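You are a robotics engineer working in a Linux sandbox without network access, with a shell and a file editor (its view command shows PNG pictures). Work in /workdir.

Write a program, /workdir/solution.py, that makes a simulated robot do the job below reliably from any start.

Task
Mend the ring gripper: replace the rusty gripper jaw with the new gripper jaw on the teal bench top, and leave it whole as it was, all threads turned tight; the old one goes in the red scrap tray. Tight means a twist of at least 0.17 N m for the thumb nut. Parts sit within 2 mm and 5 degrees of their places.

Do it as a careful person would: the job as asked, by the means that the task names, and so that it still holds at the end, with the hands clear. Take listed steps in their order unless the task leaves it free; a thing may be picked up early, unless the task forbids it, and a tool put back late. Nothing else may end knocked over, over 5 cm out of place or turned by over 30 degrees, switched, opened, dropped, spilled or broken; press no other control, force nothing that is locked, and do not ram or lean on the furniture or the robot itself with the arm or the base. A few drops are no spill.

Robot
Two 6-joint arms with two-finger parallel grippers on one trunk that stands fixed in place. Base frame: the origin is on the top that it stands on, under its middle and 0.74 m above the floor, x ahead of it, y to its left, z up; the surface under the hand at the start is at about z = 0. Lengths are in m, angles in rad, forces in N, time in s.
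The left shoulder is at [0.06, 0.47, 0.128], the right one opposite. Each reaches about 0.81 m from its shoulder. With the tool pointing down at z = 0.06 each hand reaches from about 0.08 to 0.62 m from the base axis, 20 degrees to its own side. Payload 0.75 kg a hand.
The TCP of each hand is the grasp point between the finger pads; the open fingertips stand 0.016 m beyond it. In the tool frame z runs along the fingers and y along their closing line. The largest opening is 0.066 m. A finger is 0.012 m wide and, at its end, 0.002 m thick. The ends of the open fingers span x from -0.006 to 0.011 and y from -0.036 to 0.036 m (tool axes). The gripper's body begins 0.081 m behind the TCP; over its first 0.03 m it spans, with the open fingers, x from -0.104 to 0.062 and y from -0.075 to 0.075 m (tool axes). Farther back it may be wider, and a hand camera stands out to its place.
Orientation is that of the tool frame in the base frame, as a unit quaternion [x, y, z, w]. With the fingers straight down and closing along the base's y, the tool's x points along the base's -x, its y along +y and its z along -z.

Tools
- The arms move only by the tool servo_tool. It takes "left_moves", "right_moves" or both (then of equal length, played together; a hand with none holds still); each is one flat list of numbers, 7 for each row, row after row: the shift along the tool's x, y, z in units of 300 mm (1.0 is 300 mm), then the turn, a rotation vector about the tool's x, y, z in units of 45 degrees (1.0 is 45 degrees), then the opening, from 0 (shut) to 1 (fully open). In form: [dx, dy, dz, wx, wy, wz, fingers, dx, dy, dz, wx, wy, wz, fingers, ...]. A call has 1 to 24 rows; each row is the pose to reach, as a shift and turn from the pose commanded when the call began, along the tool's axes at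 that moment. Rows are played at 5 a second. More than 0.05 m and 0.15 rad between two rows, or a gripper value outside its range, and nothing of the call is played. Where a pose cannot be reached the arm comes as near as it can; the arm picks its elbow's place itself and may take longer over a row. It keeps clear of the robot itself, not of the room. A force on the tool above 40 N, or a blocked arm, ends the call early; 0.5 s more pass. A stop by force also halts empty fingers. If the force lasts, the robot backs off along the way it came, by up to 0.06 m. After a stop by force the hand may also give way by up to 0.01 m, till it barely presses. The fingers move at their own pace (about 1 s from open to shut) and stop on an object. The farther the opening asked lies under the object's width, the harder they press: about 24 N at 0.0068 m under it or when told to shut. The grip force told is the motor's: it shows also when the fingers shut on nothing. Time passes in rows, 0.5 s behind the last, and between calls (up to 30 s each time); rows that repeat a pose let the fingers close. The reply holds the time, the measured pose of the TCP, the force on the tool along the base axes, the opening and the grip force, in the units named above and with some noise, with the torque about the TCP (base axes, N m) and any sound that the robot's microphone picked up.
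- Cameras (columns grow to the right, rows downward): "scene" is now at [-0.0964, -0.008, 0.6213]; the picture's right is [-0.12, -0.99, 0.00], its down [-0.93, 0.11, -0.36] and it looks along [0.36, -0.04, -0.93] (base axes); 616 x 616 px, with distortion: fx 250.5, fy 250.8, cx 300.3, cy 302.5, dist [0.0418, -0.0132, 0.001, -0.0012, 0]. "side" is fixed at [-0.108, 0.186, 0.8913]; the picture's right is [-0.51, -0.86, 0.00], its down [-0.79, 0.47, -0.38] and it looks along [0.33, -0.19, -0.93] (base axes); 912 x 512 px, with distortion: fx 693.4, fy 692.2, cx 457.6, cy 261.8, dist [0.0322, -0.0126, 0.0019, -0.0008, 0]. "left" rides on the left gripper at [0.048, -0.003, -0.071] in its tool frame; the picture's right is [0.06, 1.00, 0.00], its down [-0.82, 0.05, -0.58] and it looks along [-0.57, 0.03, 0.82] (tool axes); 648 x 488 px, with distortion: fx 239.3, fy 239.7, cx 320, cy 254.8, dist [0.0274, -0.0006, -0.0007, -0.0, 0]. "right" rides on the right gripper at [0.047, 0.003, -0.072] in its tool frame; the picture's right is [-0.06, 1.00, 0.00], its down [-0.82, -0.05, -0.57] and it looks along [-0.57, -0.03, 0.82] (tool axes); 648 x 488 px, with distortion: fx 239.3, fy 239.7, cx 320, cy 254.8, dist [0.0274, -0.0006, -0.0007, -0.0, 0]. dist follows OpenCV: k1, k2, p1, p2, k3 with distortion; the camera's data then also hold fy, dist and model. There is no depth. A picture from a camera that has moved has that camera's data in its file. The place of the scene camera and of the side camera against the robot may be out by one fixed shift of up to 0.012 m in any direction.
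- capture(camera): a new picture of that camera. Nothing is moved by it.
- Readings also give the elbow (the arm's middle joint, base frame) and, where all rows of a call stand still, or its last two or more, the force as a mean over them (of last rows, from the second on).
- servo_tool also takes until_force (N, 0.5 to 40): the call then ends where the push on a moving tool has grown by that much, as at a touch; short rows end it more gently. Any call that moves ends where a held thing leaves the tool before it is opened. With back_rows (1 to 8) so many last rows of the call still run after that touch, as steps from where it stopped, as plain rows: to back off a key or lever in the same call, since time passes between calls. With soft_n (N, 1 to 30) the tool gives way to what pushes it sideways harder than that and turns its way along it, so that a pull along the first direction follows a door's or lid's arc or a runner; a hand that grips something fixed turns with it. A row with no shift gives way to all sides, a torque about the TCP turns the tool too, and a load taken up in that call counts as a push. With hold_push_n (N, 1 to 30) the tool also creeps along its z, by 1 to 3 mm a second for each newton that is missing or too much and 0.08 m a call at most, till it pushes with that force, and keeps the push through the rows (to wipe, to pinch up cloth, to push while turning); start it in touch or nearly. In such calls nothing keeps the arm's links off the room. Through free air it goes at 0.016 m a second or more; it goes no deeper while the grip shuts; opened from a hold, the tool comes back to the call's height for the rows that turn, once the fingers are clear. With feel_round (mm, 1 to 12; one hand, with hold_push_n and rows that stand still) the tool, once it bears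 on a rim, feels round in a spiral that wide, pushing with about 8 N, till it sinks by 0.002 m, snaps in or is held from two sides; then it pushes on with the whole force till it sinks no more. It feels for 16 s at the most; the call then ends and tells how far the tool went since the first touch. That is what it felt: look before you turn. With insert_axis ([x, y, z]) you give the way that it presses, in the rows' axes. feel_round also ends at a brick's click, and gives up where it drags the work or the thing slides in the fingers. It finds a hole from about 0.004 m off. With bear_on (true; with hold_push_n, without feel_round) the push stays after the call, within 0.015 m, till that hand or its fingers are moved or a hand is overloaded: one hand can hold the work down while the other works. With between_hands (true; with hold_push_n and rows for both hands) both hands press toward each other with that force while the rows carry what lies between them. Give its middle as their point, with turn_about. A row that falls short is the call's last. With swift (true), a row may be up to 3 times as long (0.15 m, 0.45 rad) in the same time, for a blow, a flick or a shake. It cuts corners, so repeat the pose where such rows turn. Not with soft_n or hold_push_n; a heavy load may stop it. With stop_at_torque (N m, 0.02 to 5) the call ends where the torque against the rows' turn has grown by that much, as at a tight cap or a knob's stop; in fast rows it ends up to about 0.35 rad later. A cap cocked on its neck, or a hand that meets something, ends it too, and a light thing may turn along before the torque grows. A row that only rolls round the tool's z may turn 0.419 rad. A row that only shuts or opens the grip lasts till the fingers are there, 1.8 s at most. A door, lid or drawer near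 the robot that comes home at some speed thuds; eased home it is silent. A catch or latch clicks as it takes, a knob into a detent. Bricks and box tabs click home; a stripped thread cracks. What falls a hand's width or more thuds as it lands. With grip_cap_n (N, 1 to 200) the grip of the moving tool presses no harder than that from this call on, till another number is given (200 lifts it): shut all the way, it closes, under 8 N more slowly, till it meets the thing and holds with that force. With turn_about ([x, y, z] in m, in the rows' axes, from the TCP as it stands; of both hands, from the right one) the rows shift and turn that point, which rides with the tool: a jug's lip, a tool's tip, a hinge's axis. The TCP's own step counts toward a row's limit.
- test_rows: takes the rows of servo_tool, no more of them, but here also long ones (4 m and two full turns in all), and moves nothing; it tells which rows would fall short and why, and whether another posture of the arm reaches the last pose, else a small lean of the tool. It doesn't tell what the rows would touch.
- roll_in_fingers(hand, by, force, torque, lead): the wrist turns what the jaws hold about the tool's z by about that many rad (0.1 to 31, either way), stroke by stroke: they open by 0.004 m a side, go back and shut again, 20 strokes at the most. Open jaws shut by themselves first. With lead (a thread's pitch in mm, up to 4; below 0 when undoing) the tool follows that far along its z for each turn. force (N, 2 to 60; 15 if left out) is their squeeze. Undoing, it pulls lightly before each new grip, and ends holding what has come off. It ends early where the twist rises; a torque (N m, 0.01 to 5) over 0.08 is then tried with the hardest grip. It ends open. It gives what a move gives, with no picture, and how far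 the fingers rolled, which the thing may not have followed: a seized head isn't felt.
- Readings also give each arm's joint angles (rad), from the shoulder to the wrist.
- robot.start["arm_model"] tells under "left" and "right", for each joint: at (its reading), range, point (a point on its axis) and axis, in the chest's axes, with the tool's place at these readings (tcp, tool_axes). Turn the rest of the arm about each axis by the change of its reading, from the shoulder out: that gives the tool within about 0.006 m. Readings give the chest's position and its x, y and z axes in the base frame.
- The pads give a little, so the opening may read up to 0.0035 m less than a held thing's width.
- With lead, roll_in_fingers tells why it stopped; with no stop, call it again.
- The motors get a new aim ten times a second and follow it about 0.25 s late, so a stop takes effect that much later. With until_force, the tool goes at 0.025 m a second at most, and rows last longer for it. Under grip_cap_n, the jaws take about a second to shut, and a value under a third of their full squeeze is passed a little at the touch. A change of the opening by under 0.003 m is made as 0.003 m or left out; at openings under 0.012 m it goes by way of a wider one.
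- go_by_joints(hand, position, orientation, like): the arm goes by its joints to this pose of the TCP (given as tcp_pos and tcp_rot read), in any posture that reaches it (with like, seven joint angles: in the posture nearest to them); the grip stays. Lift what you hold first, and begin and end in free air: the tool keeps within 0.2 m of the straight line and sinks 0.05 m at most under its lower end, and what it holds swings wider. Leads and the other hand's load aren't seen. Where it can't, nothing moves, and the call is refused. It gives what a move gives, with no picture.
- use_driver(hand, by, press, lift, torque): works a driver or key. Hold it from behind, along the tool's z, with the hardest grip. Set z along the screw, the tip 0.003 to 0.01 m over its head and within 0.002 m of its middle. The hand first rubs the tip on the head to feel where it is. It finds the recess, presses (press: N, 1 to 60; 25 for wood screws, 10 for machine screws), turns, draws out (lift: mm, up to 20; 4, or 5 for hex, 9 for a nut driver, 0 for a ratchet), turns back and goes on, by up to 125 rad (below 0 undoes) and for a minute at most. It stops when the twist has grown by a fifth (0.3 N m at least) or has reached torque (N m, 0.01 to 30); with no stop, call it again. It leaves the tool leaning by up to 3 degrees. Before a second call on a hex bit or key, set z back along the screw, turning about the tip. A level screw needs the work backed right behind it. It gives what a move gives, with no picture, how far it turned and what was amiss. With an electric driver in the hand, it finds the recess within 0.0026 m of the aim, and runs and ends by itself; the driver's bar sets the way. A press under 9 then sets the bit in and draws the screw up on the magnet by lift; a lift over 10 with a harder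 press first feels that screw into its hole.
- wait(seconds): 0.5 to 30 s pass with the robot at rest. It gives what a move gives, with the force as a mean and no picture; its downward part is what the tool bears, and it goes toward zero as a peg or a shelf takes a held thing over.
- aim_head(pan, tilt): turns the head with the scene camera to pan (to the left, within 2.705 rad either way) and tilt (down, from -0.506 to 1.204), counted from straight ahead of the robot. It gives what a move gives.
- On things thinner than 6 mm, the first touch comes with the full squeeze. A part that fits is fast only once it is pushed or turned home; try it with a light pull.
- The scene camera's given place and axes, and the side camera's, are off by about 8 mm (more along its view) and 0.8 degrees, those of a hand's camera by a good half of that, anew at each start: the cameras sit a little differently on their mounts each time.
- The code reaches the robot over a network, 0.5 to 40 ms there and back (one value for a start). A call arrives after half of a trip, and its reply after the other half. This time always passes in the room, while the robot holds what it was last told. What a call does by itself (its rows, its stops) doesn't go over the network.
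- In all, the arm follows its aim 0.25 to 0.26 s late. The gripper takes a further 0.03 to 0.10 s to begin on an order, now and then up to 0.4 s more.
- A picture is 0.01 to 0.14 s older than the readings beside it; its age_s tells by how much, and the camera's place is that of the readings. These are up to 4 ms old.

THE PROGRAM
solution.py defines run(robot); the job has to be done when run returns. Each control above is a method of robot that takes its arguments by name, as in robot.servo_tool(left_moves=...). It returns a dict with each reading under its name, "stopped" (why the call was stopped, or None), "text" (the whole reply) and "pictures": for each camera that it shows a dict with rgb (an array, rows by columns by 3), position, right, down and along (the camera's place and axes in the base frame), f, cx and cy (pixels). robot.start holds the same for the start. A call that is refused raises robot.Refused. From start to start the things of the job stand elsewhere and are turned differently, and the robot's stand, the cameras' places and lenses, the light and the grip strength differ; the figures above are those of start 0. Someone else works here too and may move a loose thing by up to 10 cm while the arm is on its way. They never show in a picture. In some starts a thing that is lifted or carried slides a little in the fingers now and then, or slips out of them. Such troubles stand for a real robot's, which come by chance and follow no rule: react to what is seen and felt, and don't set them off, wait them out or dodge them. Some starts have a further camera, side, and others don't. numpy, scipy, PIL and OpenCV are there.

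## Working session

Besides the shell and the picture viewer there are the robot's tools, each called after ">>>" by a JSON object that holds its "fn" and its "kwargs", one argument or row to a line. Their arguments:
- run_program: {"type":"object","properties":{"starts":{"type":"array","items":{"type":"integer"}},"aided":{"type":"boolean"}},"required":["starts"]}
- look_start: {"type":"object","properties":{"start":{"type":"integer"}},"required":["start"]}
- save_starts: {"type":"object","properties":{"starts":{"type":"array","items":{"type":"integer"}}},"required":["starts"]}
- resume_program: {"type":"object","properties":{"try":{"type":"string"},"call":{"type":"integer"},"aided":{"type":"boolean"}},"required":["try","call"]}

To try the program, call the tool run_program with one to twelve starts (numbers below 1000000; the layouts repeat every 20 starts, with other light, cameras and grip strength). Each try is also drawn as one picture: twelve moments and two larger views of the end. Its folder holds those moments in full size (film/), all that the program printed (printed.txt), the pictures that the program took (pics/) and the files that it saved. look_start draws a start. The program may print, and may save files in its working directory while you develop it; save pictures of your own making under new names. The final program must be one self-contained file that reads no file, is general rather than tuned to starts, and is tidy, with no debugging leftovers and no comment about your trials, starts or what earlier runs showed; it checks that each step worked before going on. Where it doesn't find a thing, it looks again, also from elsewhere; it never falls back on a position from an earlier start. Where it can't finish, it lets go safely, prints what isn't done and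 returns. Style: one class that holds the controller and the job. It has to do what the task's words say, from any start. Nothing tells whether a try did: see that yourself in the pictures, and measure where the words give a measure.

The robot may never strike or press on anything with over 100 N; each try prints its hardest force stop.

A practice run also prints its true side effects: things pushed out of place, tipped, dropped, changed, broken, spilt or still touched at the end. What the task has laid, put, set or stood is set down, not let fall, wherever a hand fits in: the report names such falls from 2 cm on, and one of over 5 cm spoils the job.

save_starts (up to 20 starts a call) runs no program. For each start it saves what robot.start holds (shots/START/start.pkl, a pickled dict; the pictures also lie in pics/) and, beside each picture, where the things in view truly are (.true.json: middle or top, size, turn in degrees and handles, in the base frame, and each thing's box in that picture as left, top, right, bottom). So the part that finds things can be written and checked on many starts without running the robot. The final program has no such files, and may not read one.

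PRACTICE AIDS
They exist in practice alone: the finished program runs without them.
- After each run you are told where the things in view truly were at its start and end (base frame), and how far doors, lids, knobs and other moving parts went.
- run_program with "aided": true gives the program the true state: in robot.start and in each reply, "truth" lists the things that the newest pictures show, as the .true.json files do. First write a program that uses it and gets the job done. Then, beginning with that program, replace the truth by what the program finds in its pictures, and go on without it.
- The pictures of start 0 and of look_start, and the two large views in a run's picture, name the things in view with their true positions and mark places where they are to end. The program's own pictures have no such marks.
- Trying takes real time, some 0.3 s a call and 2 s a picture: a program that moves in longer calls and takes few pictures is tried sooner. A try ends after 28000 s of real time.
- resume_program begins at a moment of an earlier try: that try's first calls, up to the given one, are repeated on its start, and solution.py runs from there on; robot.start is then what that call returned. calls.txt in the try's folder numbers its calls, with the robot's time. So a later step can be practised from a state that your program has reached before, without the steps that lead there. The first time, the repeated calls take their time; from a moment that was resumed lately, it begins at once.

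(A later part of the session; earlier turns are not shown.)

```bash
cd /workdir && ls && cat core.py
```

```text
__pycache__
an1.py
an10.py
an11.py
an12.py
an13.py
an14.py
an15.py
an16.py
an2.py
an3.py
an4.py
an5.py
an6.py
an7.py
an8.py
an9.py
band.pkl
core.py
dbg.py
dev.py
fing.pkl
fitgeo.py
geo.py
kin.pkl
layouts.txt
mont.py
pics
runs
shots
solution.py
start0
v
vis.py
"""Replace the rusty jaw of the ring gripper."""
import itertools
from types import SimpleNamespace as Record

import cv2
import numpy as np
from numpy.linalg import inv, norm

MM, DEG = 0.001, np.pi / 180
HANDS = ('left', 'right')

# ---- The robot ------------------------------------------------------------------------------
JOINTS = [0, 1, 3, 4, 5, 6]                                 # the readings that belong to real joints
FRICTION = np.array([2, 19, 7.0, 1.5, 3.5, 6.0]) * 1e-3     # lag of a moving joint behind its aim
JERK = np.array([1.3, 3, 2.5, 1.5, 2, 2.5]) * 1e-3          # scatter of a joint's small steps
FULL_OPENING = 66 * MM
FINGER = np.array([[9.1, 0.19, 15.5], [-0.89, -0.11, 14.74],        # corners of a finger's outline:
                   [15.34, 17.73, -20], [-15.8, 3.99, -25]]) * MM   # two at the tip, two farther up

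# ---- The ring gripper, in its own frame -----------------------------------------------------
STUDS = [45 * MM * np.array([np.cos(a), np.sin(a)]) for a in np.radians([90, 210, 330])]
SLOTS = np.radians([30, 150, 270])
PLATE_TOP, JAW_SEAT, COVER_SEAT, RING_SEAT, NUT_SEAT = 9.4 * MM, 42 * MM, 60 * MM, 65 * MM, 69 * MM


class Trouble(Exception):
    """A step of the job did not work and could not be put right."""


# ---- Poses ----------------------------------------------------------------------------------
def frame(place=(0, 0, 0), turn=(0, 0, 0)):
    pose = np.eye(4)
    pose[:3, :3] = cv2.Rodrigues(np.array(turn, float))[0]
    pose[:3, 3] = place
    return pose


def standing(x, y, z=0.0, yaw=0.0):
    return frame((x, y, z), (0, 0, yaw))


def pointing_down(place, yaw):
    """Tool pose with the fingers down and the hand's camera looking toward yaw."""
    return frame(place, (0, 0, yaw)) @ np.diag([-1.0, 1, -1, 1])


def turn_of(pose):
    r = pose[:3, :3]
    axis = np.array([r[2, 1] - r[1, 2], r[0, 2] - r[2, 0], r[1, 0] - r[0, 1]]) / 2
    sine, cosine = norm(axis), (np.trace(r) - 1) / 2
    if cosine < -0.9:
        return cv2.Rodrigues(r)[0].ravel()
    return axis * (np.arctan2(sine, cosine) / sine if sine > 1e-9 else 1)


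def yaw_of(pose):
    return np.arctan2(pose[1, 0], pose[0, 0])


def tilt_of(pose):
    return np.arccos(np.clip(pose[2, 2], -1, 1))


def wrapped(angle, period=2 * np.pi):
    return (angle + period / 2) % period - period / 2


def gap(pose, goal):
    """Shift and turn, in the axes of the common frame, that take pose to goal."""
    return np.r_[goal[:3, 3] - pose[:3, 3], turn_of(goal @ inv(pose))]


def nudged(pose, step):
    moved = frame(turn=step[3:]) @ pose
    moved[:3, 3] = pose[:3, 3] + step[:3]
    return moved


def lifted(pose, height):
    return frame((0, 0, height)) @ pose


def placed(pose, points):
    return np.asarray(points) @ pose[:3, :3].T + pose[:3, 3]


def spread(shift, turn, axes=np.eye(4)):
    """Covariance of a pose from its standard deviations along and about the given axes."""
    both = np.kron(np.eye(2), axes[:3, :3])
    return both @ np.diag(np.r_[np.broadcast_to(shift, 3), np.broadcast_to(turn, 3)] ** 2) @ both.T


# ---- Shapes: edges to look for in pictures, and solids that hide them -------------------------
def circle(x, y, z, radius, count, dark=0):
    """Edge points as rows of place, direction and darker side (1 inside, -1 outside, 0 unknown)."""
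    a = np.arange(count) * 2 * np.pi / count
    zero = np.zeros(count)
    return np.c_[x + radius * np.cos(a), y + radius * np.sin(a), zero + z, -np.sin(a), np.cos(a), zero, zero + dark]


def line(start, end, count, dark=0):
    start, way = np.array(start, float), np.subtract(end, start)
    along = (np.arange(count)[:, None] + 0.5) / count
    return np.c_[start + way * along, np.tile(np.r_[way / norm(way), dark], (count, 1))]


def rectangle(x0, x1, y0, y1, z, pitch, margin=0.0):
    corners = np.array([(x0, y0, z), (x1, y0, z), (x1, y1, z), (x0, y1, z)], float)
    sides = []
    for start, end in zip(corners, np.roll(corners, -1, 0)):
        length = norm(end - start)
        trim = (end - start) * margin / length
        sides.append(line(start + trim, end - trim, max(2, round((length - 2 * margin) / pitch))))
    return np.vstack(sides)


def shape(edges, tubes=(), boxes=(), round_sides=()):
    """Takes millimetres. A tube is x, y, z0, z1, outer and inner radius; a box is x0, x1, y0, y1, z0, z1."""
    edges = np.vstack(edges)
    edges[:, :3] *= MM
    return Record(edges=edges, tubes=np.array(tubes, float).reshape(-1, 6) * MM,
                  boxes=np.array(boxes, float).reshape(-1, 6) * MM,
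                  round_sides=np.array(round_sides, float).reshape(-1, 5) * MM)


def outline(form, eye):
    """The edges of a shape, with the outlines of its round sides as they look from eye."""
    edges = [form.edges]
    for x, y, z0, z1, radius in form.round_sides:
        bearing = np.arctan2(eye[1] - y, eye[0] - x)
        half = np.arccos(min(1.0, radius / max(np.hypot(eye[0] - x, eye[1] - y), 1e-6)))
        for a in (bearing - half, bearing + half):
            foot = np.array([x + radius * np.cos(a), y + radius * np.sin(a), 0])
            edges.append(line(foot + (0, 0, z0), foot + (0, 0, z1), max(2, round((z1 - z0) / (2 * MM)))))
    return np.vstack(edges)


def hidden(points, eye, form, skin=0.25 * MM):
    """Which points a shape hides from eye; all in the shape's frame."""
    ray = eye - points
    ray[np.abs(ray) < 1e-9] = 1e-9
    covered = np.zeros(len(points), bool)
    for x, y, z0, z1, outer, inner in form.tubes:
        cuts = (np.array([[z0 + skin], [z1 - skin]]) - points[:, 2]) / ray[:, 2]
        enter, leave = np.maximum(cuts.min(0), 0), np.minimum(cuts.max(0), 1)
        start, way = points[:, :2] - (x, y), ray[:, :2]
        nearest = np.clip(-(start * way).sum(1) / (way * way).sum(1), enter, leave)
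        radii = norm(start + way * np.array([nearest, enter, leave])[..., None], axis=2)
        covered |= (leave > enter) & (radii[0] < outer - skin) & (radii.max(0) > inner + skin * (inner > 0))
    for box in form.boxes:
        cuts = (np.array([box[0::2] + skin, box[1::2] - skin])[:, None] - points) / ray
        covered |= np.minimum(cuts.max(0).min(1), 1) > np.maximum(cuts.min(0).max(1), 0)
    return covered


def make_shapes():
    studs = np.array(STUDS) / MM
    screws = list(itertools.product((-54.3, 54.3), (-68.4, 68.4)))
    body = shape(
        [rectangle(-66.4, 66.4, -80.44, 80.44, 9.4, 5.5, 8)] + [circle(x, y, 11.9, 5.15, 10, 1) for x, y in screws],
        tubes=[(0, 0, 9.4, 52, 55, 0)])
    cover = shape([circle(0, 0, 24, 18.3, 30)], tubes=[(0, 0, 0, 5, 55, 18.3), (0, 0, 5, 24, 21.8, 18.3)])
    ring = shape([circle(0, 0, 4, 55, 80), circle(0, 0, 20, 25.87, 30)],
                 tubes=[(0, 0, 0, 4, 55, 22.3), (0, 0, 4, 20, 25.8, 22.3)])
    nut = shape([circle(0, 0, 34, 10.82, 24), circle(0, 0, 34, 2.9, 10, 1)],
                tubes=[(0, 0, 20, 34, 10.8, 0), (0, 0, 0, 20, 6.5, 0)])
    jaw = shape([rectangle(-16.5, 16.5, -7, 7, 16, 2)], boxes=[(-16.5, 16.5, -7, 7, 0, 16)])
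    return dict(body=body, cover=cover, ring=ring, nut=nut, jaw=jaw)


SHAPES = make_shapes()


# ---- Pictures -------------------------------------------------------------------------------
def make_view(picture):
    pose = np.eye(4)
    pose[:3] = np.c_[picture['right'], picture['down'], picture['along'], picture['position']]
    matrix = np.array([[picture['f'], 0, picture['cx']], [0, picture.get('fy', picture['f']), picture['cy']], [0, 0, 1]])
    rgb = np.asarray(picture['rgb'], np.uint8)
    return Record(rgb=rgb, tone=cv2.GaussianBlur(np.sqrt(rgb.astype(np.float32) + 4), (0, 0), 0.5),
                  pose=frame(pose[:3, 3], turn_of(pose)), matrix=matrix, dist=np.array(picture.get('dist', np.zeros(5))),
                  blind=np.zeros(rgb.shape[:2], bool))


def pixels(view, points):
    seen = placed(inv(view.pose), points)
    x, y = np.moveaxis(seen[..., :2] / np.maximum(seen[..., 2:], 1e-3), -1, 0)
    r2 = np.minimum(x * x + y * y, 5)
    k1, k2, p1, p2, k3 = view.dist
    radial = 1 + r2 * (k1 + r2 * (k2 + r2 * k3))
    bent = np.stack([x * radial + 2 * p1 * x * y + p2 * (r2 + 2 * x * x),
                     y * radial + 2 * p2 * x * y + p1 * (r2 + 2 * y * y)], -1)
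    return bent * view.matrix.diagonal()[:2] + view.matrix[:2, 2]


def on_level(view, spots, height):
    """Where the rays through these pixels meet a level plane."""
    flat = cv2.undistortPoints(np.array(spots, float).reshape(-1, 1, 2), view.matrix, view.dist).reshape(-1, 2)
    rays = np.c_[flat, np.ones(len(flat))] @ view.pose[:3, :3].T
    return view.pose[:3, 3] + rays * (height - view.pose[2, 3]) / np.minimum(rays[:, 2:], -1e-3)


def in_sight(view, spots, margin=3):
    height, width = view.blind.shape
    inside = ((spots >= margin) & (spots < (width - margin, height - margin))).all(-1)
    inside[inside] = ~view.blind[spots[inside, 1].astype(int), spots[inside, 0].astype(int)]
    return inside


def visible_edges(view, parts, pose, blockers=()):
    """Edge points of rigidly joined parts [(shape, pose within the whole)] that the view should show."""
    eye, rows = view.pose[:3, 3], []
    for form, within in parts:
        where = pose @ within
        edges = outline(form, placed(inv(where), eye))
        rows.append(np.c_[placed(where, edges[:, :3]), edges[:, 3:6] @ where[:3, :3].T, edges[:, 6]])
    rows = np.vstack(rows)
    rows = rows[in_sight(view, pixels(view, rows[:, :3]))]
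    for form, where in [(form, pose @ within) for form, within in parts] + list(blockers):
        back = inv(where)
        rows = rows[~hidden(placed(back, rows[:, :3]), placed(back, eye), form)]
    spots = pixels(view, rows[:, :3])
    along = pixels(view, rows[:, :3] + 1e-4 * rows[:, 3:6]) - spots
    across = along[:, ::-1] * (-1, 1) / np.maximum(norm(along, axis=1, keepdims=True), 1e-9)
    return Record(points=rows[:, :3], spots=spots, across=across, dark=rows[:, 6])


def find_edges(view, edges, reach):
    """How far across each expected edge the picture's edge lies, and whether there is one."""
    steps = np.arange(-reach - 1, reach + 1.01, 0.5)
    along = edges.across[:, None, ::-1] * (-1, 1)
    rays = edges.spots[:, None] + steps[:, None] * edges.across[:, None]
    profile = sum(cv2.remap(view.tone, (rays + side * along).astype(np.float32), None, cv2.INTER_LINEAR,
                            borderMode=cv2.BORDER_REPLICATE) for side in (-1, 0, 1)) / 3
    change = profile[:, 2:] - profile[:, :-2]
    strength = norm(change, axis=2)
    middle, steps = strength[:, 1:-1], steps[2:-2]
    peak = (middle >= strength[:, :-2]) & (middle > strength[:, 2:]) & (middle > 0.25)
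    peak &= change[:, 1:-1].sum(2) * edges.dark[:, None] >= 0
    score = peak * np.minimum(middle, 1.2) * np.exp(-(steps / reach) ** 2)
    best, row = score.argmax(1), np.arange(len(score))
    before, top, after = strength[row, best], strength[row, best + 1], strength[row, best + 2]
    offset = steps[best] + 0.25 * (before - after) / np.minimum(before - 2 * top + after, -1e-6)
    found = score.max(1) > 0
    return np.where(found, offset, 0), found


def fit_pose(view, parts, guess, doubt, blockers=(), reaches=(6, 4, 3, 2, 2), start=None):
    """Pose of rigidly joined parts that best explains the picture's edges, given a guess and its covariance."""
    pose = guess if start is None else start
    result = Record(pose=pose, doubt=doubt, share=0.0, count=0)
    for reach in reaches:
        edges = visible_edges(view, parts, pose, blockers)
        if len(edges.points) < 8:
            return Record(pose=guess, doubt=doubt, share=0.0, count=0)
        offset, found = find_edges(view, edges, reach)
        pull = np.stack([((pixels(view, edges.points + 1e-5 * axis) - edges.spots) * edges.across).sum(1)
                         for axis in np.eye(3)], 1) / 1e-5
        slope = np.c_[pull, np.cross(edges.points - pose[:3, 3], pull)]
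        drift, step = gap(guess, pose), np.zeros(6)
        for scale in (reach / 2, reach / 3, reach / 5, reach / 5):
            weight = found / (1 + ((offset - slope @ step) / scale) ** 2) / 0.7 ** 2
            knowledge = slope.T @ (slope * weight[:, None]) + inv(doubt)
            step = np.linalg.solve(knowledge, slope.T @ (weight * offset) - inv(doubt) @ drift)
        pose = nudged(pose, step)
        matched = found & (np.abs(offset - slope @ step) < 0.8)
        result = Record(pose=pose, doubt=inv(knowledge), share=matched.mean(), count=int(matched.sum()))
    return result


def best_shift(view, edges, reach):
    """The shift in pixels, within reach, that lays the expected edges best on the picture's, and its score."""
    smooth = cv2.GaussianBlur(view.tone, (0, 0), 1.3)
    slopes = [np.pad(cv2.Sobel(smooth, -1, *order) / 8 * ~view.blind[..., None], ((reach, reach), (reach, reach), (0, 0)))
              for order in ((1, 0), (0, 1))]
    score = np.zeros((2 * reach + 1, 2 * reach + 1), np.float32)
    for (u, v), (nu, nv) in zip(edges.spots.round().astype(int), edges.across.astype(np.float32)):
        gx, gy = (slope[v:v + 2 * reach + 1, u:u + 2 * reach + 1] for slope in slopes)
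        score += np.clip(norm(nu * gx + nv * gy, axis=2) - norm(nu * gy - nv * gx, axis=2), 0, 0.5)
    best = np.unravel_index(score.argmax(), score.shape)
    return np.array(best[::-1]) - reach, score.max() / max(len(edges.spots), 1)


def finger_corners(opening, side):
    return (FINGER + (0, opening / 2, 0)) * (1, side, 1)


def finger_shape(opening):
    edges = []
    for side in (1, -1):
        near, far, top, inner = finger_corners(opening, side) / MM
        edges += [line(near + 0.1 * (top - near), near + 0.75 * (top - near), 14, -side),
                  line(near + 0.2 * (far - near), near + 0.8 * (far - near), 5, side),
                  line(far + 0.05 * (inner - far), inner, 16, side)]
    return shape(edges)


def mask_fingers(view, tool, opening):
    """Marks the part of a hand camera's picture that the fingers may cover."""
    mask = np.zeros(view.blind.shape, np.uint8)
    for side in (1, -1):
        near, far, top, inner = pixels(view, placed(tool, finger_corners(opening, side)))
        shoulder = near + 0.62 * (top - near)
        beyond = (side * 900, -25)
        polygon = [near, shoulder, shoulder + beyond, shoulder + (side * 900, 600), far + 4 * (inner - far), far]
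        cv2.fillPoly(mask, [np.round(polygon).astype(np.int32)], 1)
    view.blind = cv2.dilate(mask, np.ones((7, 7), np.uint8)) > 0


# ---- Arm kinematics ---------------------------------------------------------------------------
def forward(arm, angles):
    """Tool pose that the motors report at these angles, and its derivative by them."""
    pose, axes, points = np.eye(4), [], []
    for axis, point, change in zip(arm.axes, arm.points, angles - arm.rest_angles):
        axes.append(pose[:3, :3] @ axis)
        points.append(placed(pose, point))
        joint = frame(turn=axis * change)
        joint[:3, 3] = point - joint[:3, :3] @ point
        pose = pose @ joint
    pose = pose @ arm.rest_pose
    return pose, np.vstack([np.cross(axes, pose[:3, 3] - np.array(points)).T, np.transpose(axes)])


def inverse(arm, goal, angles):
    """Angles near the given ones at which the motors report goal, or None."""
    angles = np.array(angles, float)
    for _ in range(30):
        pose, slope = forward(arm, angles)
        miss = gap(pose, goal)
        if np.abs(miss).max() < 2e-5:
            return angles
        step = np.linalg.solve(slope.T @ slope + 1e-6 * np.eye(6), slope.T @ miss)
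        angles += step * min(1.0, 0.4 / np.abs(step).max())
    return None


def true_tool(arm, angles):
    """Where the tool really is at these joint readings, by what has been learnt about the arm."""
    return arm.base @ forward(arm, angles + arm.offsets)[0]


def angles_for(arm, goal):
    """Joint readings that put the tool truly at goal, elbow up and well within the limits, or None."""
    goal = inv(arm.base) @ goal
    angles = arm.rest_angles.copy()
    ahead, aim = arm.rest_pose[:2, 3] - arm.points[0, :2], goal[:2, 3] - arm.points[0, :2]
    angles[0] += arm.axes[0, 2] * wrapped(np.arctan2(aim[1], aim[0]) - np.arctan2(ahead[1], ahead[0]))
    angles[1:5] = 0.4, 1.3, 0.0, 1.45
    pose, slope = forward(arm, angles)
    angles[5] += slope[5, 5] * wrapped(np.arctan2(goal[1, 1], goal[0, 1]) - np.arctan2(pose[1, 1], pose[0, 1]))
    angles = inverse(arm, goal, angles)
    if angles is None:
        return None
    angles = wrapped(angles - arm.offsets)
    return angles if (angles > arm.limits[:, 0] + 0.08).all() and (angles < arm.limits[:, 1] - 0.08).all() else None


class RingGripperRepair:
    """The controller of both arms and the job they do."""

    def __init__(self, robot):
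        self.robot = robot
        self.reading = robot.start
        self.arms = {hand: self.make_arm(hand) for hand in HANDS}
        self.read(robot.start)
        for arm in self.arms.values():
            arm.aim = arm.angles
        self.fixture = np.eye(4)
        self.mounted = {}

    # ---- Readings and calibration ---------------------------------------------------------------
    def make_arm(self, hand):
        start = self.robot.start
        model = start['arm_model'][hand]
        chest = frame(start['chest position'])
        chest[:3, :3] = np.transpose(start['chest axes'])
        tool = frame(model['tcp'])
        tool[:3, :3] = np.transpose(model['tool_axes'])
        rest = chest @ tool
        axes = np.array(model['axis'])[JOINTS] @ chest[:3, :3].T
        rest = frame(rest[:3, 3], turn_of(rest))
        mount = inv(rest) @ make_view(start['pictures'][hand]).pose
        return Record(hand=hand, axes=axes / norm(axes, axis=1, keepdims=True),
                      points=placed(chest, np.array(model['point'])[JOINTS]),
                      rest_angles=np.array(model['at'])[JOINTS], rest_pose=rest, limits=np.array(model['range'])[JOINTS],
                      offsets=np.zeros(6), base=np.eye(4), mount=mount, sag=np.zeros(6), friction=FRICTION, grip=1.0, calibrated=False,
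                      doubt=np.diag(np.r_[np.array([1, 1, 1, 2.5, 2.5, 2.5]) * DEG, [15 * MM] * 2, 2 * MM, [0.2 * DEG] * 2, 2 * DEG,
                                          [0.7 * MM] * 3, [0.3 * DEG] * 3] ** 2), held=None)

    def read(self, reply):
        self.reading = reply
        for hand, arm in self.arms.items():
            x, y, z, w = reply[hand + '_tcp_rot']
            sine = norm((x, y, z))
            pose = frame(reply[hand + '_tcp_pos'], np.array((x, y, z)) * 2 * np.arctan2(sine, w) / max(sine, 1e-9))
            arm.encoders = np.array(reply[hand + '_joint angles'])[JOINTS]
            angles = inverse(arm, pose, arm.encoders)
            arm.angles = arm.encoders if angles is None or np.abs(angles - arm.encoders).max() > 0.03 else angles
            arm.opening = reply[hand + '_width']
        return reply

    def tool(self, arm):
        return true_tool(arm, arm.angles)

    def snapshot(self, arm):
        """A picture from the hand's camera, placed where the arm's readings say it is."""
        view = make_view(self.robot.capture(camera=arm.hand)['pictures'][arm.hand])
        view.pose = self.tool(arm) @ arm.mount
        view.tool = self.tool(arm)
        mask_fingers(view, view.tool, arm.opening)
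        return view

    def find_mount(self, arm, view):
        """Measures, from the outline of the open fingers, how the camera sits on the hand."""
        view = Record(**vars(view))
        view.pose, view.blind = np.eye(4), np.zeros_like(view.blind)
        fingers = [(finger_shape(arm.opening), inv(arm.mount))]
        fit = fit_pose(view, fingers, np.eye(4), spread(5 * MM, 0.5 * DEG), reaches=(25, 18, 12, 8, 5, 3, 2, 2))
        if fit.share > 0.75:
            arm.mount = arm.mount @ inv(fit.pose)
        return fit

    def assembly(self):
        return [(SHAPES['body'], np.eye(4))] + list(self.mounted.values())

    def locate(self, arm, view, blockers=(), learn=True, loose=1.0):
        """Corrects the pose of a hand's picture by the ring gripper in it, and learns the arm's errors from that."""
        _, slope = forward(arm, arm.angles + arm.offsets)
        tool, centre = view.tool, self.fixture[:3, 3]

        def about_fixture(point, axes=np.eye(4)):
            lever = np.eye(6)
            lever[:3, 3:] = np.cross(np.eye(3), centre - point).T
            return lever @ np.kron(np.eye(2), axes[:3, :3])

        effect = np.hstack([about_fixture(tool[:3, 3], arm.base) @ slope, about_fixture(arm.base[:3, 3]),
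                            about_fixture(view.pose[:3, 3], view.pose)])
        at_tool = about_fixture(tool[:3, 3])
        doubt = effect @ arm.doubt @ effect.T + at_tool @ spread(0.7 * MM * loose, 0.2 * DEG * loose) @ at_tool.T
        starts, reaches = [None], (5, 3, 2, 2)
        if not arm.calibrated:
            starts = []
            for yaw in np.radians([0, -5, 5]):
                turned = self.fixture @ standing(0, 0, 0, yaw)
                edges = visible_edges(view, self.assembly(), turned, blockers)
                if len(edges.points) > 30:
                    middle = edges.spots.mean(0)
                    here, there = on_level(view, [middle, middle + best_shift(view, edges, 55)[0]], 50 * MM)
                    starts.append(frame(there - here) @ turned)
            reaches = (12, 9, 6, 4, 3, 2, 2)
        fits = [fit_pose(view, self.assembly(), self.fixture, doubt, blockers, reaches, start) for start in starts]
        fit = max(fits, key=lambda one: one.count, default=None)
        view.fit = fit
        if fit is None or fit.share < 0.6 or fit.count < 40:
            return False
        correction = self.fixture @ inv(fit.pose)
        view.pose, view.tool = correction @ view.pose, correction @ view.tool
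        if learn:
            gain = arm.doubt @ effect.T @ inv(doubt)
            change = gain @ gap(self.fixture, correction @ self.fixture)
            arm.doubt = arm.doubt - gain @ (doubt - fit.doubt) @ gain.T
            arm.offsets = arm.offsets + change[:6]
            arm.base = nudged(arm.base, change[6:12])
            arm.mount = arm.mount @ frame(change[12:15], change[15:])
            view.tool = view.pose @ inv(arm.mount)
        view.correction = view.tool @ inv(self.tool(arm))
        return True

    # ---- Moving ---------------------------------------------------------------------------------
    def play(self, arm, aims, **options):
        """Sends joint aims as rows of the tool's pose, which count from the aim sent last."""
        reply = self.reading
        for first in range(0, len(aims), 24):
            batch = aims[first:first + 24]
            back = inv(forward(arm, arm.aim)[0])
            rows = []
            for aim in batch:
                step = back @ forward(arm, aim)[0]
                rows += [*(step[:3, 3] / 0.3), *(turn_of(step) / (np.pi / 4)), arm.grip]
            reply = self.read(self.robot.servo_tool(**{arm.hand + '_moves': [float(x) for x in rows]}, **options))
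            arm.aim = batch[-1]
            if reply['stopped'] or 'out of reach' in reply['text']:
                arm.aim = arm.angles
                break
        return reply

    def run_joints(self, arm, path, pace=30 * MM, free=True, **options):
        """Moves through joint angles, leading each moving joint by its friction; in free air it learns that lead."""
        aims, before, start = [], arm.angles, arm.aim
        way = np.zeros(6)
        for angles in path:
            way = np.where(np.abs(angles - before) > 3e-4, np.sign(angles - before), way)
            end = np.where(way == 0, start, angles + arm.sag + way * arm.friction)
            marks = [forward(arm, start + (end - start) * part)[0] for part in np.linspace(0, 1, 5)]
            lengths = np.array([[norm(gap(a, b)[:3]) / pace, norm(gap(a, b)[3:]) / 0.12] for a, b in zip(marks, marks[1:])])
            count = max(1, int(np.ceil(4 * lengths.max())))
            aims += [start + (end - start) * (i + 1) / count for i in range(count)]
            before, start = angles, end
        far = np.abs(path[-1] - arm.angles).max() > 0.1
        reply = self.play(arm, aims, **options)
        if free and arm.aim is not arm.angles:
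            short = np.clip(path[-1] - arm.angles, -0.02, 0.02) * (way != 0)
            arm.sag = arm.sag + short * (0.7 if far else 0.45)
            arm.friction = np.clip(arm.friction + way * short * (0.1 if far else 0.25), FRICTION / 2, FRICTION * 1.6)
        return reply

    def go(self, arm, goal, pace=30 * MM, **options):
        """Moves the tool to goal in about a straight line."""
        angles = angles_for(arm, goal)
        if angles is None:
            raise Trouble(f'the {arm.hand} hand cannot reach {np.round(goal[:3, 3], 3)}')
        start, path = self.tool(arm)[:3, 3], []
        count = int(norm(goal[:3, 3] - start) / (30 * MM))
        for part in np.arange(1, count + 1) / (count + 1):
            between = arm.angles + (angles - arm.angles) * part
            pose = true_tool(arm, between)
            pose[:3, 3] = start + (goal[:3, 3] - start) * part
            straight = inverse(arm, inv(arm.base) @ pose, between + arm.offsets)
            path.append(between if straight is None else straight - arm.offsets)
        return self.run_joints(arm, path + [angles], pace, **options)

    def fine_step(self, arm, goal, tolerance, point):
        """The joint step that brings a point of the tool toward its place at goal, and the miss in tolerances.

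        Joints scatter when they move, so the step uses only those that help more than they scatter.
        """
        tool = self.tool(arm)
        miss = gap(tool @ frame(point), goal @ frame(point)) / tolerance
        slope = np.kron(np.eye(2), arm.base[:3, :3]) @ forward(arm, arm.angles + arm.offsets)[1]
        slope[:3] += np.cross(slope[3:].T, tool[:3, :3] @ point).T
        slope /= np.reshape(tolerance, (6, 1))
        scatter = norm(slope, axis=0) * JERK
        options = []
        for chosen in map(list, itertools.product((False, True), repeat=6)):
            if any(chosen):
                step = np.zeros(6)
                step[chosen] = np.linalg.lstsq(slope[:, chosen], miss, rcond=None)[0]
                options.append((norm(miss - slope @ step) ** 2 + norm(scatter[chosen]) ** 2, step))
        return min(options, key=lambda option: option[0])[1], np.abs(miss).max()

    def trim(self, arm, goal, tolerance, point=(0, 0, 0), tries=8):
        """Brings a point of the tool within tolerance (shift and turn, base axes) of its place at goal."""
        for attempt in range(tries + 1):
            step, miss = self.fine_step(arm, goal, tolerance, point)
            if miss < 1 or attempt == tries:
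                return miss < 1
            self.run_joints(arm, [arm.angles + step])

    def set_fingers(self, arm, opening, **options):
        arm.grip = float(np.clip(opening / FULL_OPENING, 0, 1))
        return self.play(arm, [arm.aim] * 2, **options)
```

```bash
cd /workdir && cat dbg.py dev.py geo.py
```

```text
from core import *
import core, pickle
from dev import Log, load
np.set_printoptions(suppress=True,precision=2,linewidth=200)
def g6(a,b):
    g=gap(a,b); return np.r_[g[:3]*1e3,np.degrees(g[3:])]
def draw(view,items,s=2,blockers=()):
    im=cv2.resize(view.rgb[...,::-1],None,fx=s,fy=s,interpolation=cv2.INTER_CUBIC)
    for k,(parts,pose) in enumerate(items):
        bl=list(blockers)+[(f,p@w) for j,(ps,p) in enumerate(items) if j!=k for f,w in ps]
        e=visible_edges(view,parts,pose,bl)
        if not len(e.spots): continue
        off,found=find_edges(view,e,2)
        for u,ok in zip(e.spots,found&(abs(off)<.8)): cv2.circle(im,tuple(((u+.5)*s-.5).round().astype(int)),1,(0,255,0) if ok else (255,0,255),-1)
    return im
def truth(r,name): return [t for t in r['truth'] if t['name']==name]
def force(j,arm): return np.array(j.reading.get(arm.hand+'_mean force',j.reading[arm.hand+'_contact_force']))
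def short(r): return ' | '.join(l for l in r['text'].split('\n') if not l.startswith(('stops so far','left_','right_','chest','head','time_s','left joints','right joints')))
def setup(robot):
    j=RingGripperRepair(Log(robot))
    c=truth(robot.start,'guard ring')[0]['centre']; j.fixture=standing(c[0],c[1])
    j.mounted={'cover':(SHAPES['cover'],standing(0,0,COVER_SEAT)),'ring':(SHAPES['ring'],standing(0,0,RING_SEAT))}
    for i,p in enumerate(STUDS): j.mounted[f'nut {i}']=(SHAPES['nut'],standing(*p,NUT_SEAT))
    return j,np.array([c[0],c[1],0])
def calib(j,C,hand='left'):
    arm=j.arms[hand];sg=1 if hand=='left' else -1;other=j.arms['right' if hand=='left' else 'left']
    j.go(other,pointing_down([.25,-sg*.36,.24],0))
    for k,(off,yaw) in enumerate((((0,.06,.18),-1.3),((-.02,0,.16),-.1),((0,0,.15),-2.2),((0,.13,.13),-1.5))):
        j.go(arm,pointing_down(C+np.array(off)*(1,sg,1),sg*yaw))
        v=j.snapshot(arm)
        if k==0:
            f=j.find_mount(arm,v);print('mount',f.share,arm.mount[:3,3]*1e3);v=j.snapshot(arm)
        t=v.tool;ok=j.locate(arm,v);arm.calibrated=arm.calibrated or (ok and k>=1)
        print('cal',ok,round(v.fit.share,2),v.fit.count,g6(t,v.tool))
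    return arm
def roll(j,arm,by,rise=0.0,**kw):
    sl=forward(arm,arm.angles)[1];a0=arm.aim;d=np.zeros(6);d[5]=by*np.sign(sl[5,5]);d[1]=rise/sl[2,1]
    n=int(np.ceil(abs(by)/(.4 if rise==0 else .14)))
    return j.play(arm,[a0+d*(i+1)/n for i in range(n)],**kw)
def nut_truth(r,p):
    t=truth(r,'thumb nut')
    if not t: return None
    t=min(t,key=lambda t:norm(np.array(t['centre'][:2])-p[:2]));return t['centre'],t['yaw'],t['tilt']
def save(j,name):
    st={k:v for k,v in vars(j).items() if k not in('robot',)}
    pickle.dump(st,open(f'ck_{name}.pkl','wb'));print('CHECKPOINT',name,'call',j.robot.n)
def restore(robot,path,n0=0,cls=None):
    cls=cls or RingGripperRepair
    j=cls.__new__(cls);vars(j).update(pickle.load(open('/workdir/runs/'+path,'rb')));j.robot=Log(robot);j.robot.n=n0
    for a in j.arms.values():
        if not hasattr(a,'aim'): a.aim=a.angles+a.slack;a.sag=np.zeros(6);a.friction=FRICTION
    return j
def helpers(j,arm):
    C=j.fixture[:3,3];R=j.robot
    def look(tag, **kw):
        v = j.snapshot(arm); t = v.tool; ok = j.locate(arm, v, **kw)
        print(tag, ok, round(v.fit.share, 2), v.fit.count, 'corr', g6(t, v.tool), 'tool', (v.tool[:3, 3] - C) * 1e3, 'w', arm.opening)
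        R.mark('view', (tag, v.pose, v.tool, arm.opening)); return v
    def st(tag,p=None):
        print('  ', tag, j.reading['time_s'], j.reading['stopped'] or '', short(j.reading), (j.tool(arm)[:3, 3] - C) * 1e3, 'sl', ((arm.aim-arm.angles) * 1e3).round(), 'w', arm.opening, 'F', force(j,arm).round(), 'tq', j.reading[arm.hand+'_wrist_torque'][2], nut_truth(j.reading, p) if p is not None else '')
    return look,st
"""Development helpers (logging proxy, kinematics)."""
import numpy as np, pickle, time
from scipy.spatial.transform import Rotation as Rot

class Log:
    def __init__(s, robot):
        s._r = robot; s.start = robot.start; s.Refused = robot.Refused
        s.f = open('log.pkl', 'wb'); s.n = 0; s.note = None
        pickle.dump(('start', {}, robot.start, None), s.f)
    def mark(s, kind, data):
        pickle.dump(('mark', kind, data, None), s.f); s.f.flush()
    def __getattr__(s, name):
        fn = getattr(s._r, name)
        def call(**kw):
            r = fn(**kw); s.n += 1
            pickle.dump((name, kw, r, s.note), s.f); s.f.flush()
            return r
        return call

def load(path):
    out = []
    with open(path + '/log.pkl', 'rb') as f:
        while True:
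            try: out.append(pickle.load(f))
            except EOFError: return out

IDX = [0, 1, 3, 4, 5, 6]
class Kin:
    def __init__(s, start, h):
        m = start['arm_model'][h]
        s.q0 = np.array(m['at'])[IDX]; s.pt = np.array(m['point'])[IDX] + start['chest position']
        s.ax = np.array(m['axis'])[IDX]; s.ax /= np.linalg.norm(s.ax, axis=1)[:, None]
        s.T0 = np.eye(4); s.T0[:3, :3] = Rot.from_matrix(np.array(m['tool_axes']).T).as_matrix(); s.T0[:3, 3] = np.array(m['tcp']) + start['chest position']
    def fk(s, q, jac=False):
        T = np.eye(4); A = []; P = []
        for i in range(6):
            A.append(T[:3, :3] @ s.ax[i]); P.append(T[:3, :3] @ s.pt[i] + T[:3, 3])
            E = np.eye(4); E[:3, :3] = Rot.from_rotvec(s.ax[i] * (q[i] - s.q0[i])).as_matrix(); E[:3, 3] = s.pt[i] - E[:3, :3] @ s.pt[i]
            T = T @ E
        T = T @ s.T0
        if not jac: return T
        A = np.array(A)
        return T, np.vstack([np.cross(A, T[:3, 3] - np.array(P)).T, A.T])
    def ik(s, T, q):
        q = np.array(q, float)
        for _ in range(50):
            F, J = s.fk(q, True)
            e = np.r_[T[:3, 3] - F[:3, 3], Rot.from_matrix(T[:3, :3] @ F[:3, :3].T).as_rotvec()]
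            d = np.linalg.solve(J.T @ J + 1e-6 * np.eye(6), J.T @ e)
            q += d * min(1, 0.3 / max(1e-9, np.abs(d).max()))
            if np.abs(d).max() < 1e-7: break
        return q

def pose(r, h):
    T = np.eye(4); T[:3, :3] = Rot.from_quat(r[h + '_tcp_rot']).as_matrix(); T[:3, 3] = r[h + '_tcp_pos']; return T
def down(p, yaw, pitch=0.0):
    T = np.eye(4); T[:3, 3] = p
    T[:3, :3] = Rot.from_euler('z', yaw).as_matrix() @ Rot.from_euler('y', -pitch).as_matrix() @ np.diag([-1., 1, -1]); return T

class Drv:
    def __init__(s, robot):
        s.r = Log(robot); s.last = robot.start; s.grip = {'left': 1., 'right': 1.}
        s.kin = {h: Kin(robot.start, h) for h in s.grip}
        s.cmd = {h: pose(robot.start, h) for h in s.grip}
    def q(s, h): return np.array(s.last[h + '_joint angles'])[IDX]
    def rows(s, h, Ts, **kw):
        rows = []
        for T in Ts:
            D = np.linalg.inv(s.cmd[h]) @ T
            rows += list(D[:3, 3] / 0.3) + list(Rot.from_matrix(D[:3, :3]).as_rotvec() / (np.pi / 4)) + [s.grip[h]]
        s.cmd[h] = Ts[-1]; s.r.note = (h, Ts[-1])
        s.last = s.r.servo_tool(**{h + '_moves': [float(x) for x in rows]}, **kw)
        return s.last
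    def move(s, h, T, step=0.03, hold=0, **kw):
        C = s.cmd[h]; d = T[:3, 3] - C[:3, 3]; w = Rot.from_matrix(T[:3, :3] @ C[:3, :3].T).as_rotvec()
        n = int(max(1, np.ceil(np.linalg.norm(d) / step), np.ceil(np.linalg.norm(w) / 0.12)))
        Ts = []
        for i in range(1, n + 1):
            X = np.eye(4); X[:3, 3] = C[:3, 3] + d * i / n; X[:3, :3] = Rot.from_rotvec(w * i / n).as_matrix() @ C[:3, :3]; Ts.append(X)
        Ts += [Ts[-1]] * hold
        for i in range(0, len(Ts), 24): r = s.rows(h, Ts[i:i + 24], **kw)
        return r
"""dev: load calibrated views of a run, overlay wireframes, triangulate"""
from dbg import *
def views(run):
    out=[];last=None
    for kind,a,b,c in load('/workdir/runs/'+run):
        if kind=='capture': last=b
        elif kind=='mark' and a=='view':
            hand=list(last['pictures'])[0]
            v=make_view(last['pictures'][hand]);v.tag,v.pose,v.tool,v.opening=b[:4];v.truth=last.get('truth');v.hand=hand
            mask_fingers(v,v.tool,v.opening);out.append(v)
    return out
def wire(v,segs,pose,centre,half=100,s=4,col=(0,255,0)):
    c=pixels(v,placed(pose,np.array([centre])*MM))[0]
    x0,y0=int(c[0]-half),int(c[1]-half)
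    M=np.array([[s,0,-(x0-.5)*s-.5],[0,s,-(y0-.5)*s-.5]],float)
    im=cv2.warpAffine(np.ascontiguousarray(v.rgb[...,::-1]),M,(2*half*s,2*half*s),flags=cv2.INTER_CUBIC)
    for seg in segs:
        p=pixels(v,placed(pose,np.array(seg,float)*MM))@M[:,:2].T+M[:,2]
        for u in p: cv2.circle(im,tuple(np.round(u).astype(int)),1,col,-1)
    return im,M
def tri(obs,pose=np.eye(4)):
    A=np.zeros((3,3));b=np.zeros(3)
    for v,u in obs:
        o=v.pose[:3,3];d=on_level(v,[u],o[2]-.1)[0]-o;d/=norm(d);P=np.eye(3)-np.outer(d,d);A+=P;b+=P@o
    p=np.linalg.solve(A,b)
    return placed(inv(pose),p)*1e3,[np.round(pixels(v,p[None])[0]-u,1) for v,u in obs]
def tile(ims,cols,out='/workdir/v/m.png'):
    while len(ims)%cols: ims.append(np.zeros_like(ims[0]))
    cv2.imwrite(out,np.vstack([np.hstack(ims[i:i+cols]) for i in range(0,len(ims),cols)]))
def bundle(build,P,V,poses,iters=(4,3,2,1.5,1.5),free=None,blockers=None):
    """build(P)->shape ; fits the parameter dict P over views V with object poses"""
    keys=free or list(P)
    for reach in iters:
        A=[];B=[];form=build(P)
        ders=[]
        for k in keys:
            Q=dict(P);Q[k]+=.01;ders.append(build(Q))
        for i,(v,pose) in enumerate(zip(V,poses)):
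            eye=placed(inv(pose),v.pose[:3,3]);E=outline(form,eye)
            pts=placed(pose,E[:,:3]);sp=pixels(v,pts);ok=in_sight(v,sp)&~hidden(E[:,:3],eye,form)
            for f,w in (blockers[i] if blockers else ()):
                ok&=~hidden(placed(inv(w),pts),placed(inv(w),v.pose[:3,3]),f)
            if not ok.any(): continue
            al=pixels(v,pts+1e-4*E[:,3:6]@pose[:3,:3].T)-sp;ac=al[:,::-1]*(-1,1)/norm(al,axis=1,keepdims=True)
            e=Record(points=pts[ok],spots=sp[ok],across=ac[ok],dark=E[ok,6]);off,found=find_edges(v,e,reach)
            J=np.stack([((pixels(v,placed(pose,outline(d,eye)[:,:3]))-sp)*ac).sum(1)[ok]/.01 for d in ders],1)
            A.append(J[found]);B.append(off[found])
        A=np.vstack(A);B=np.concatenate(B);x=np.zeros(len(keys))
        for _ in range(5):
            w=1/(1+((B-A@x)/(reach/4))**2);H=A.T@(A*w[:,None])+np.eye(len(keys))*.3;x=np.linalg.solve(H,A.T@(w*B))
        for k,d in zip(keys,x): P[k]+=d
    sd=np.sqrt(np.diag(inv(H)))*.5
    print(' '.join(f'{k}={P[k]:.2f}({s:.2f})' for k,s in zip(keys,sd)),'inl',(abs(B-A@x)<.7).mean().round(2),len(B))
    return P
def turned(edges,a):
    R=standing(0,0,0,a)[:3,:3];e=np.array(edges);e[:,:3]=e[:,:3]@R.T;e[:,3:6]=e[:,3:6]@R.T;return e
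def show(v,parts,pose,centre,half=100,s=4,blockers=()):
    im,M=wire(v,[],pose,centre,half,s)
    e=visible_edges(v,parts,pose,blockers);off,found=find_edges(v,e,2)
    for u,ok in zip(e.spots@M[:,:2].T+M[:,2],found&(abs(off)<.8)): cv2.circle(im,tuple(u.round().astype(int)),1,(0,255,0) if ok else (255,0,255),-1)
    return im
```

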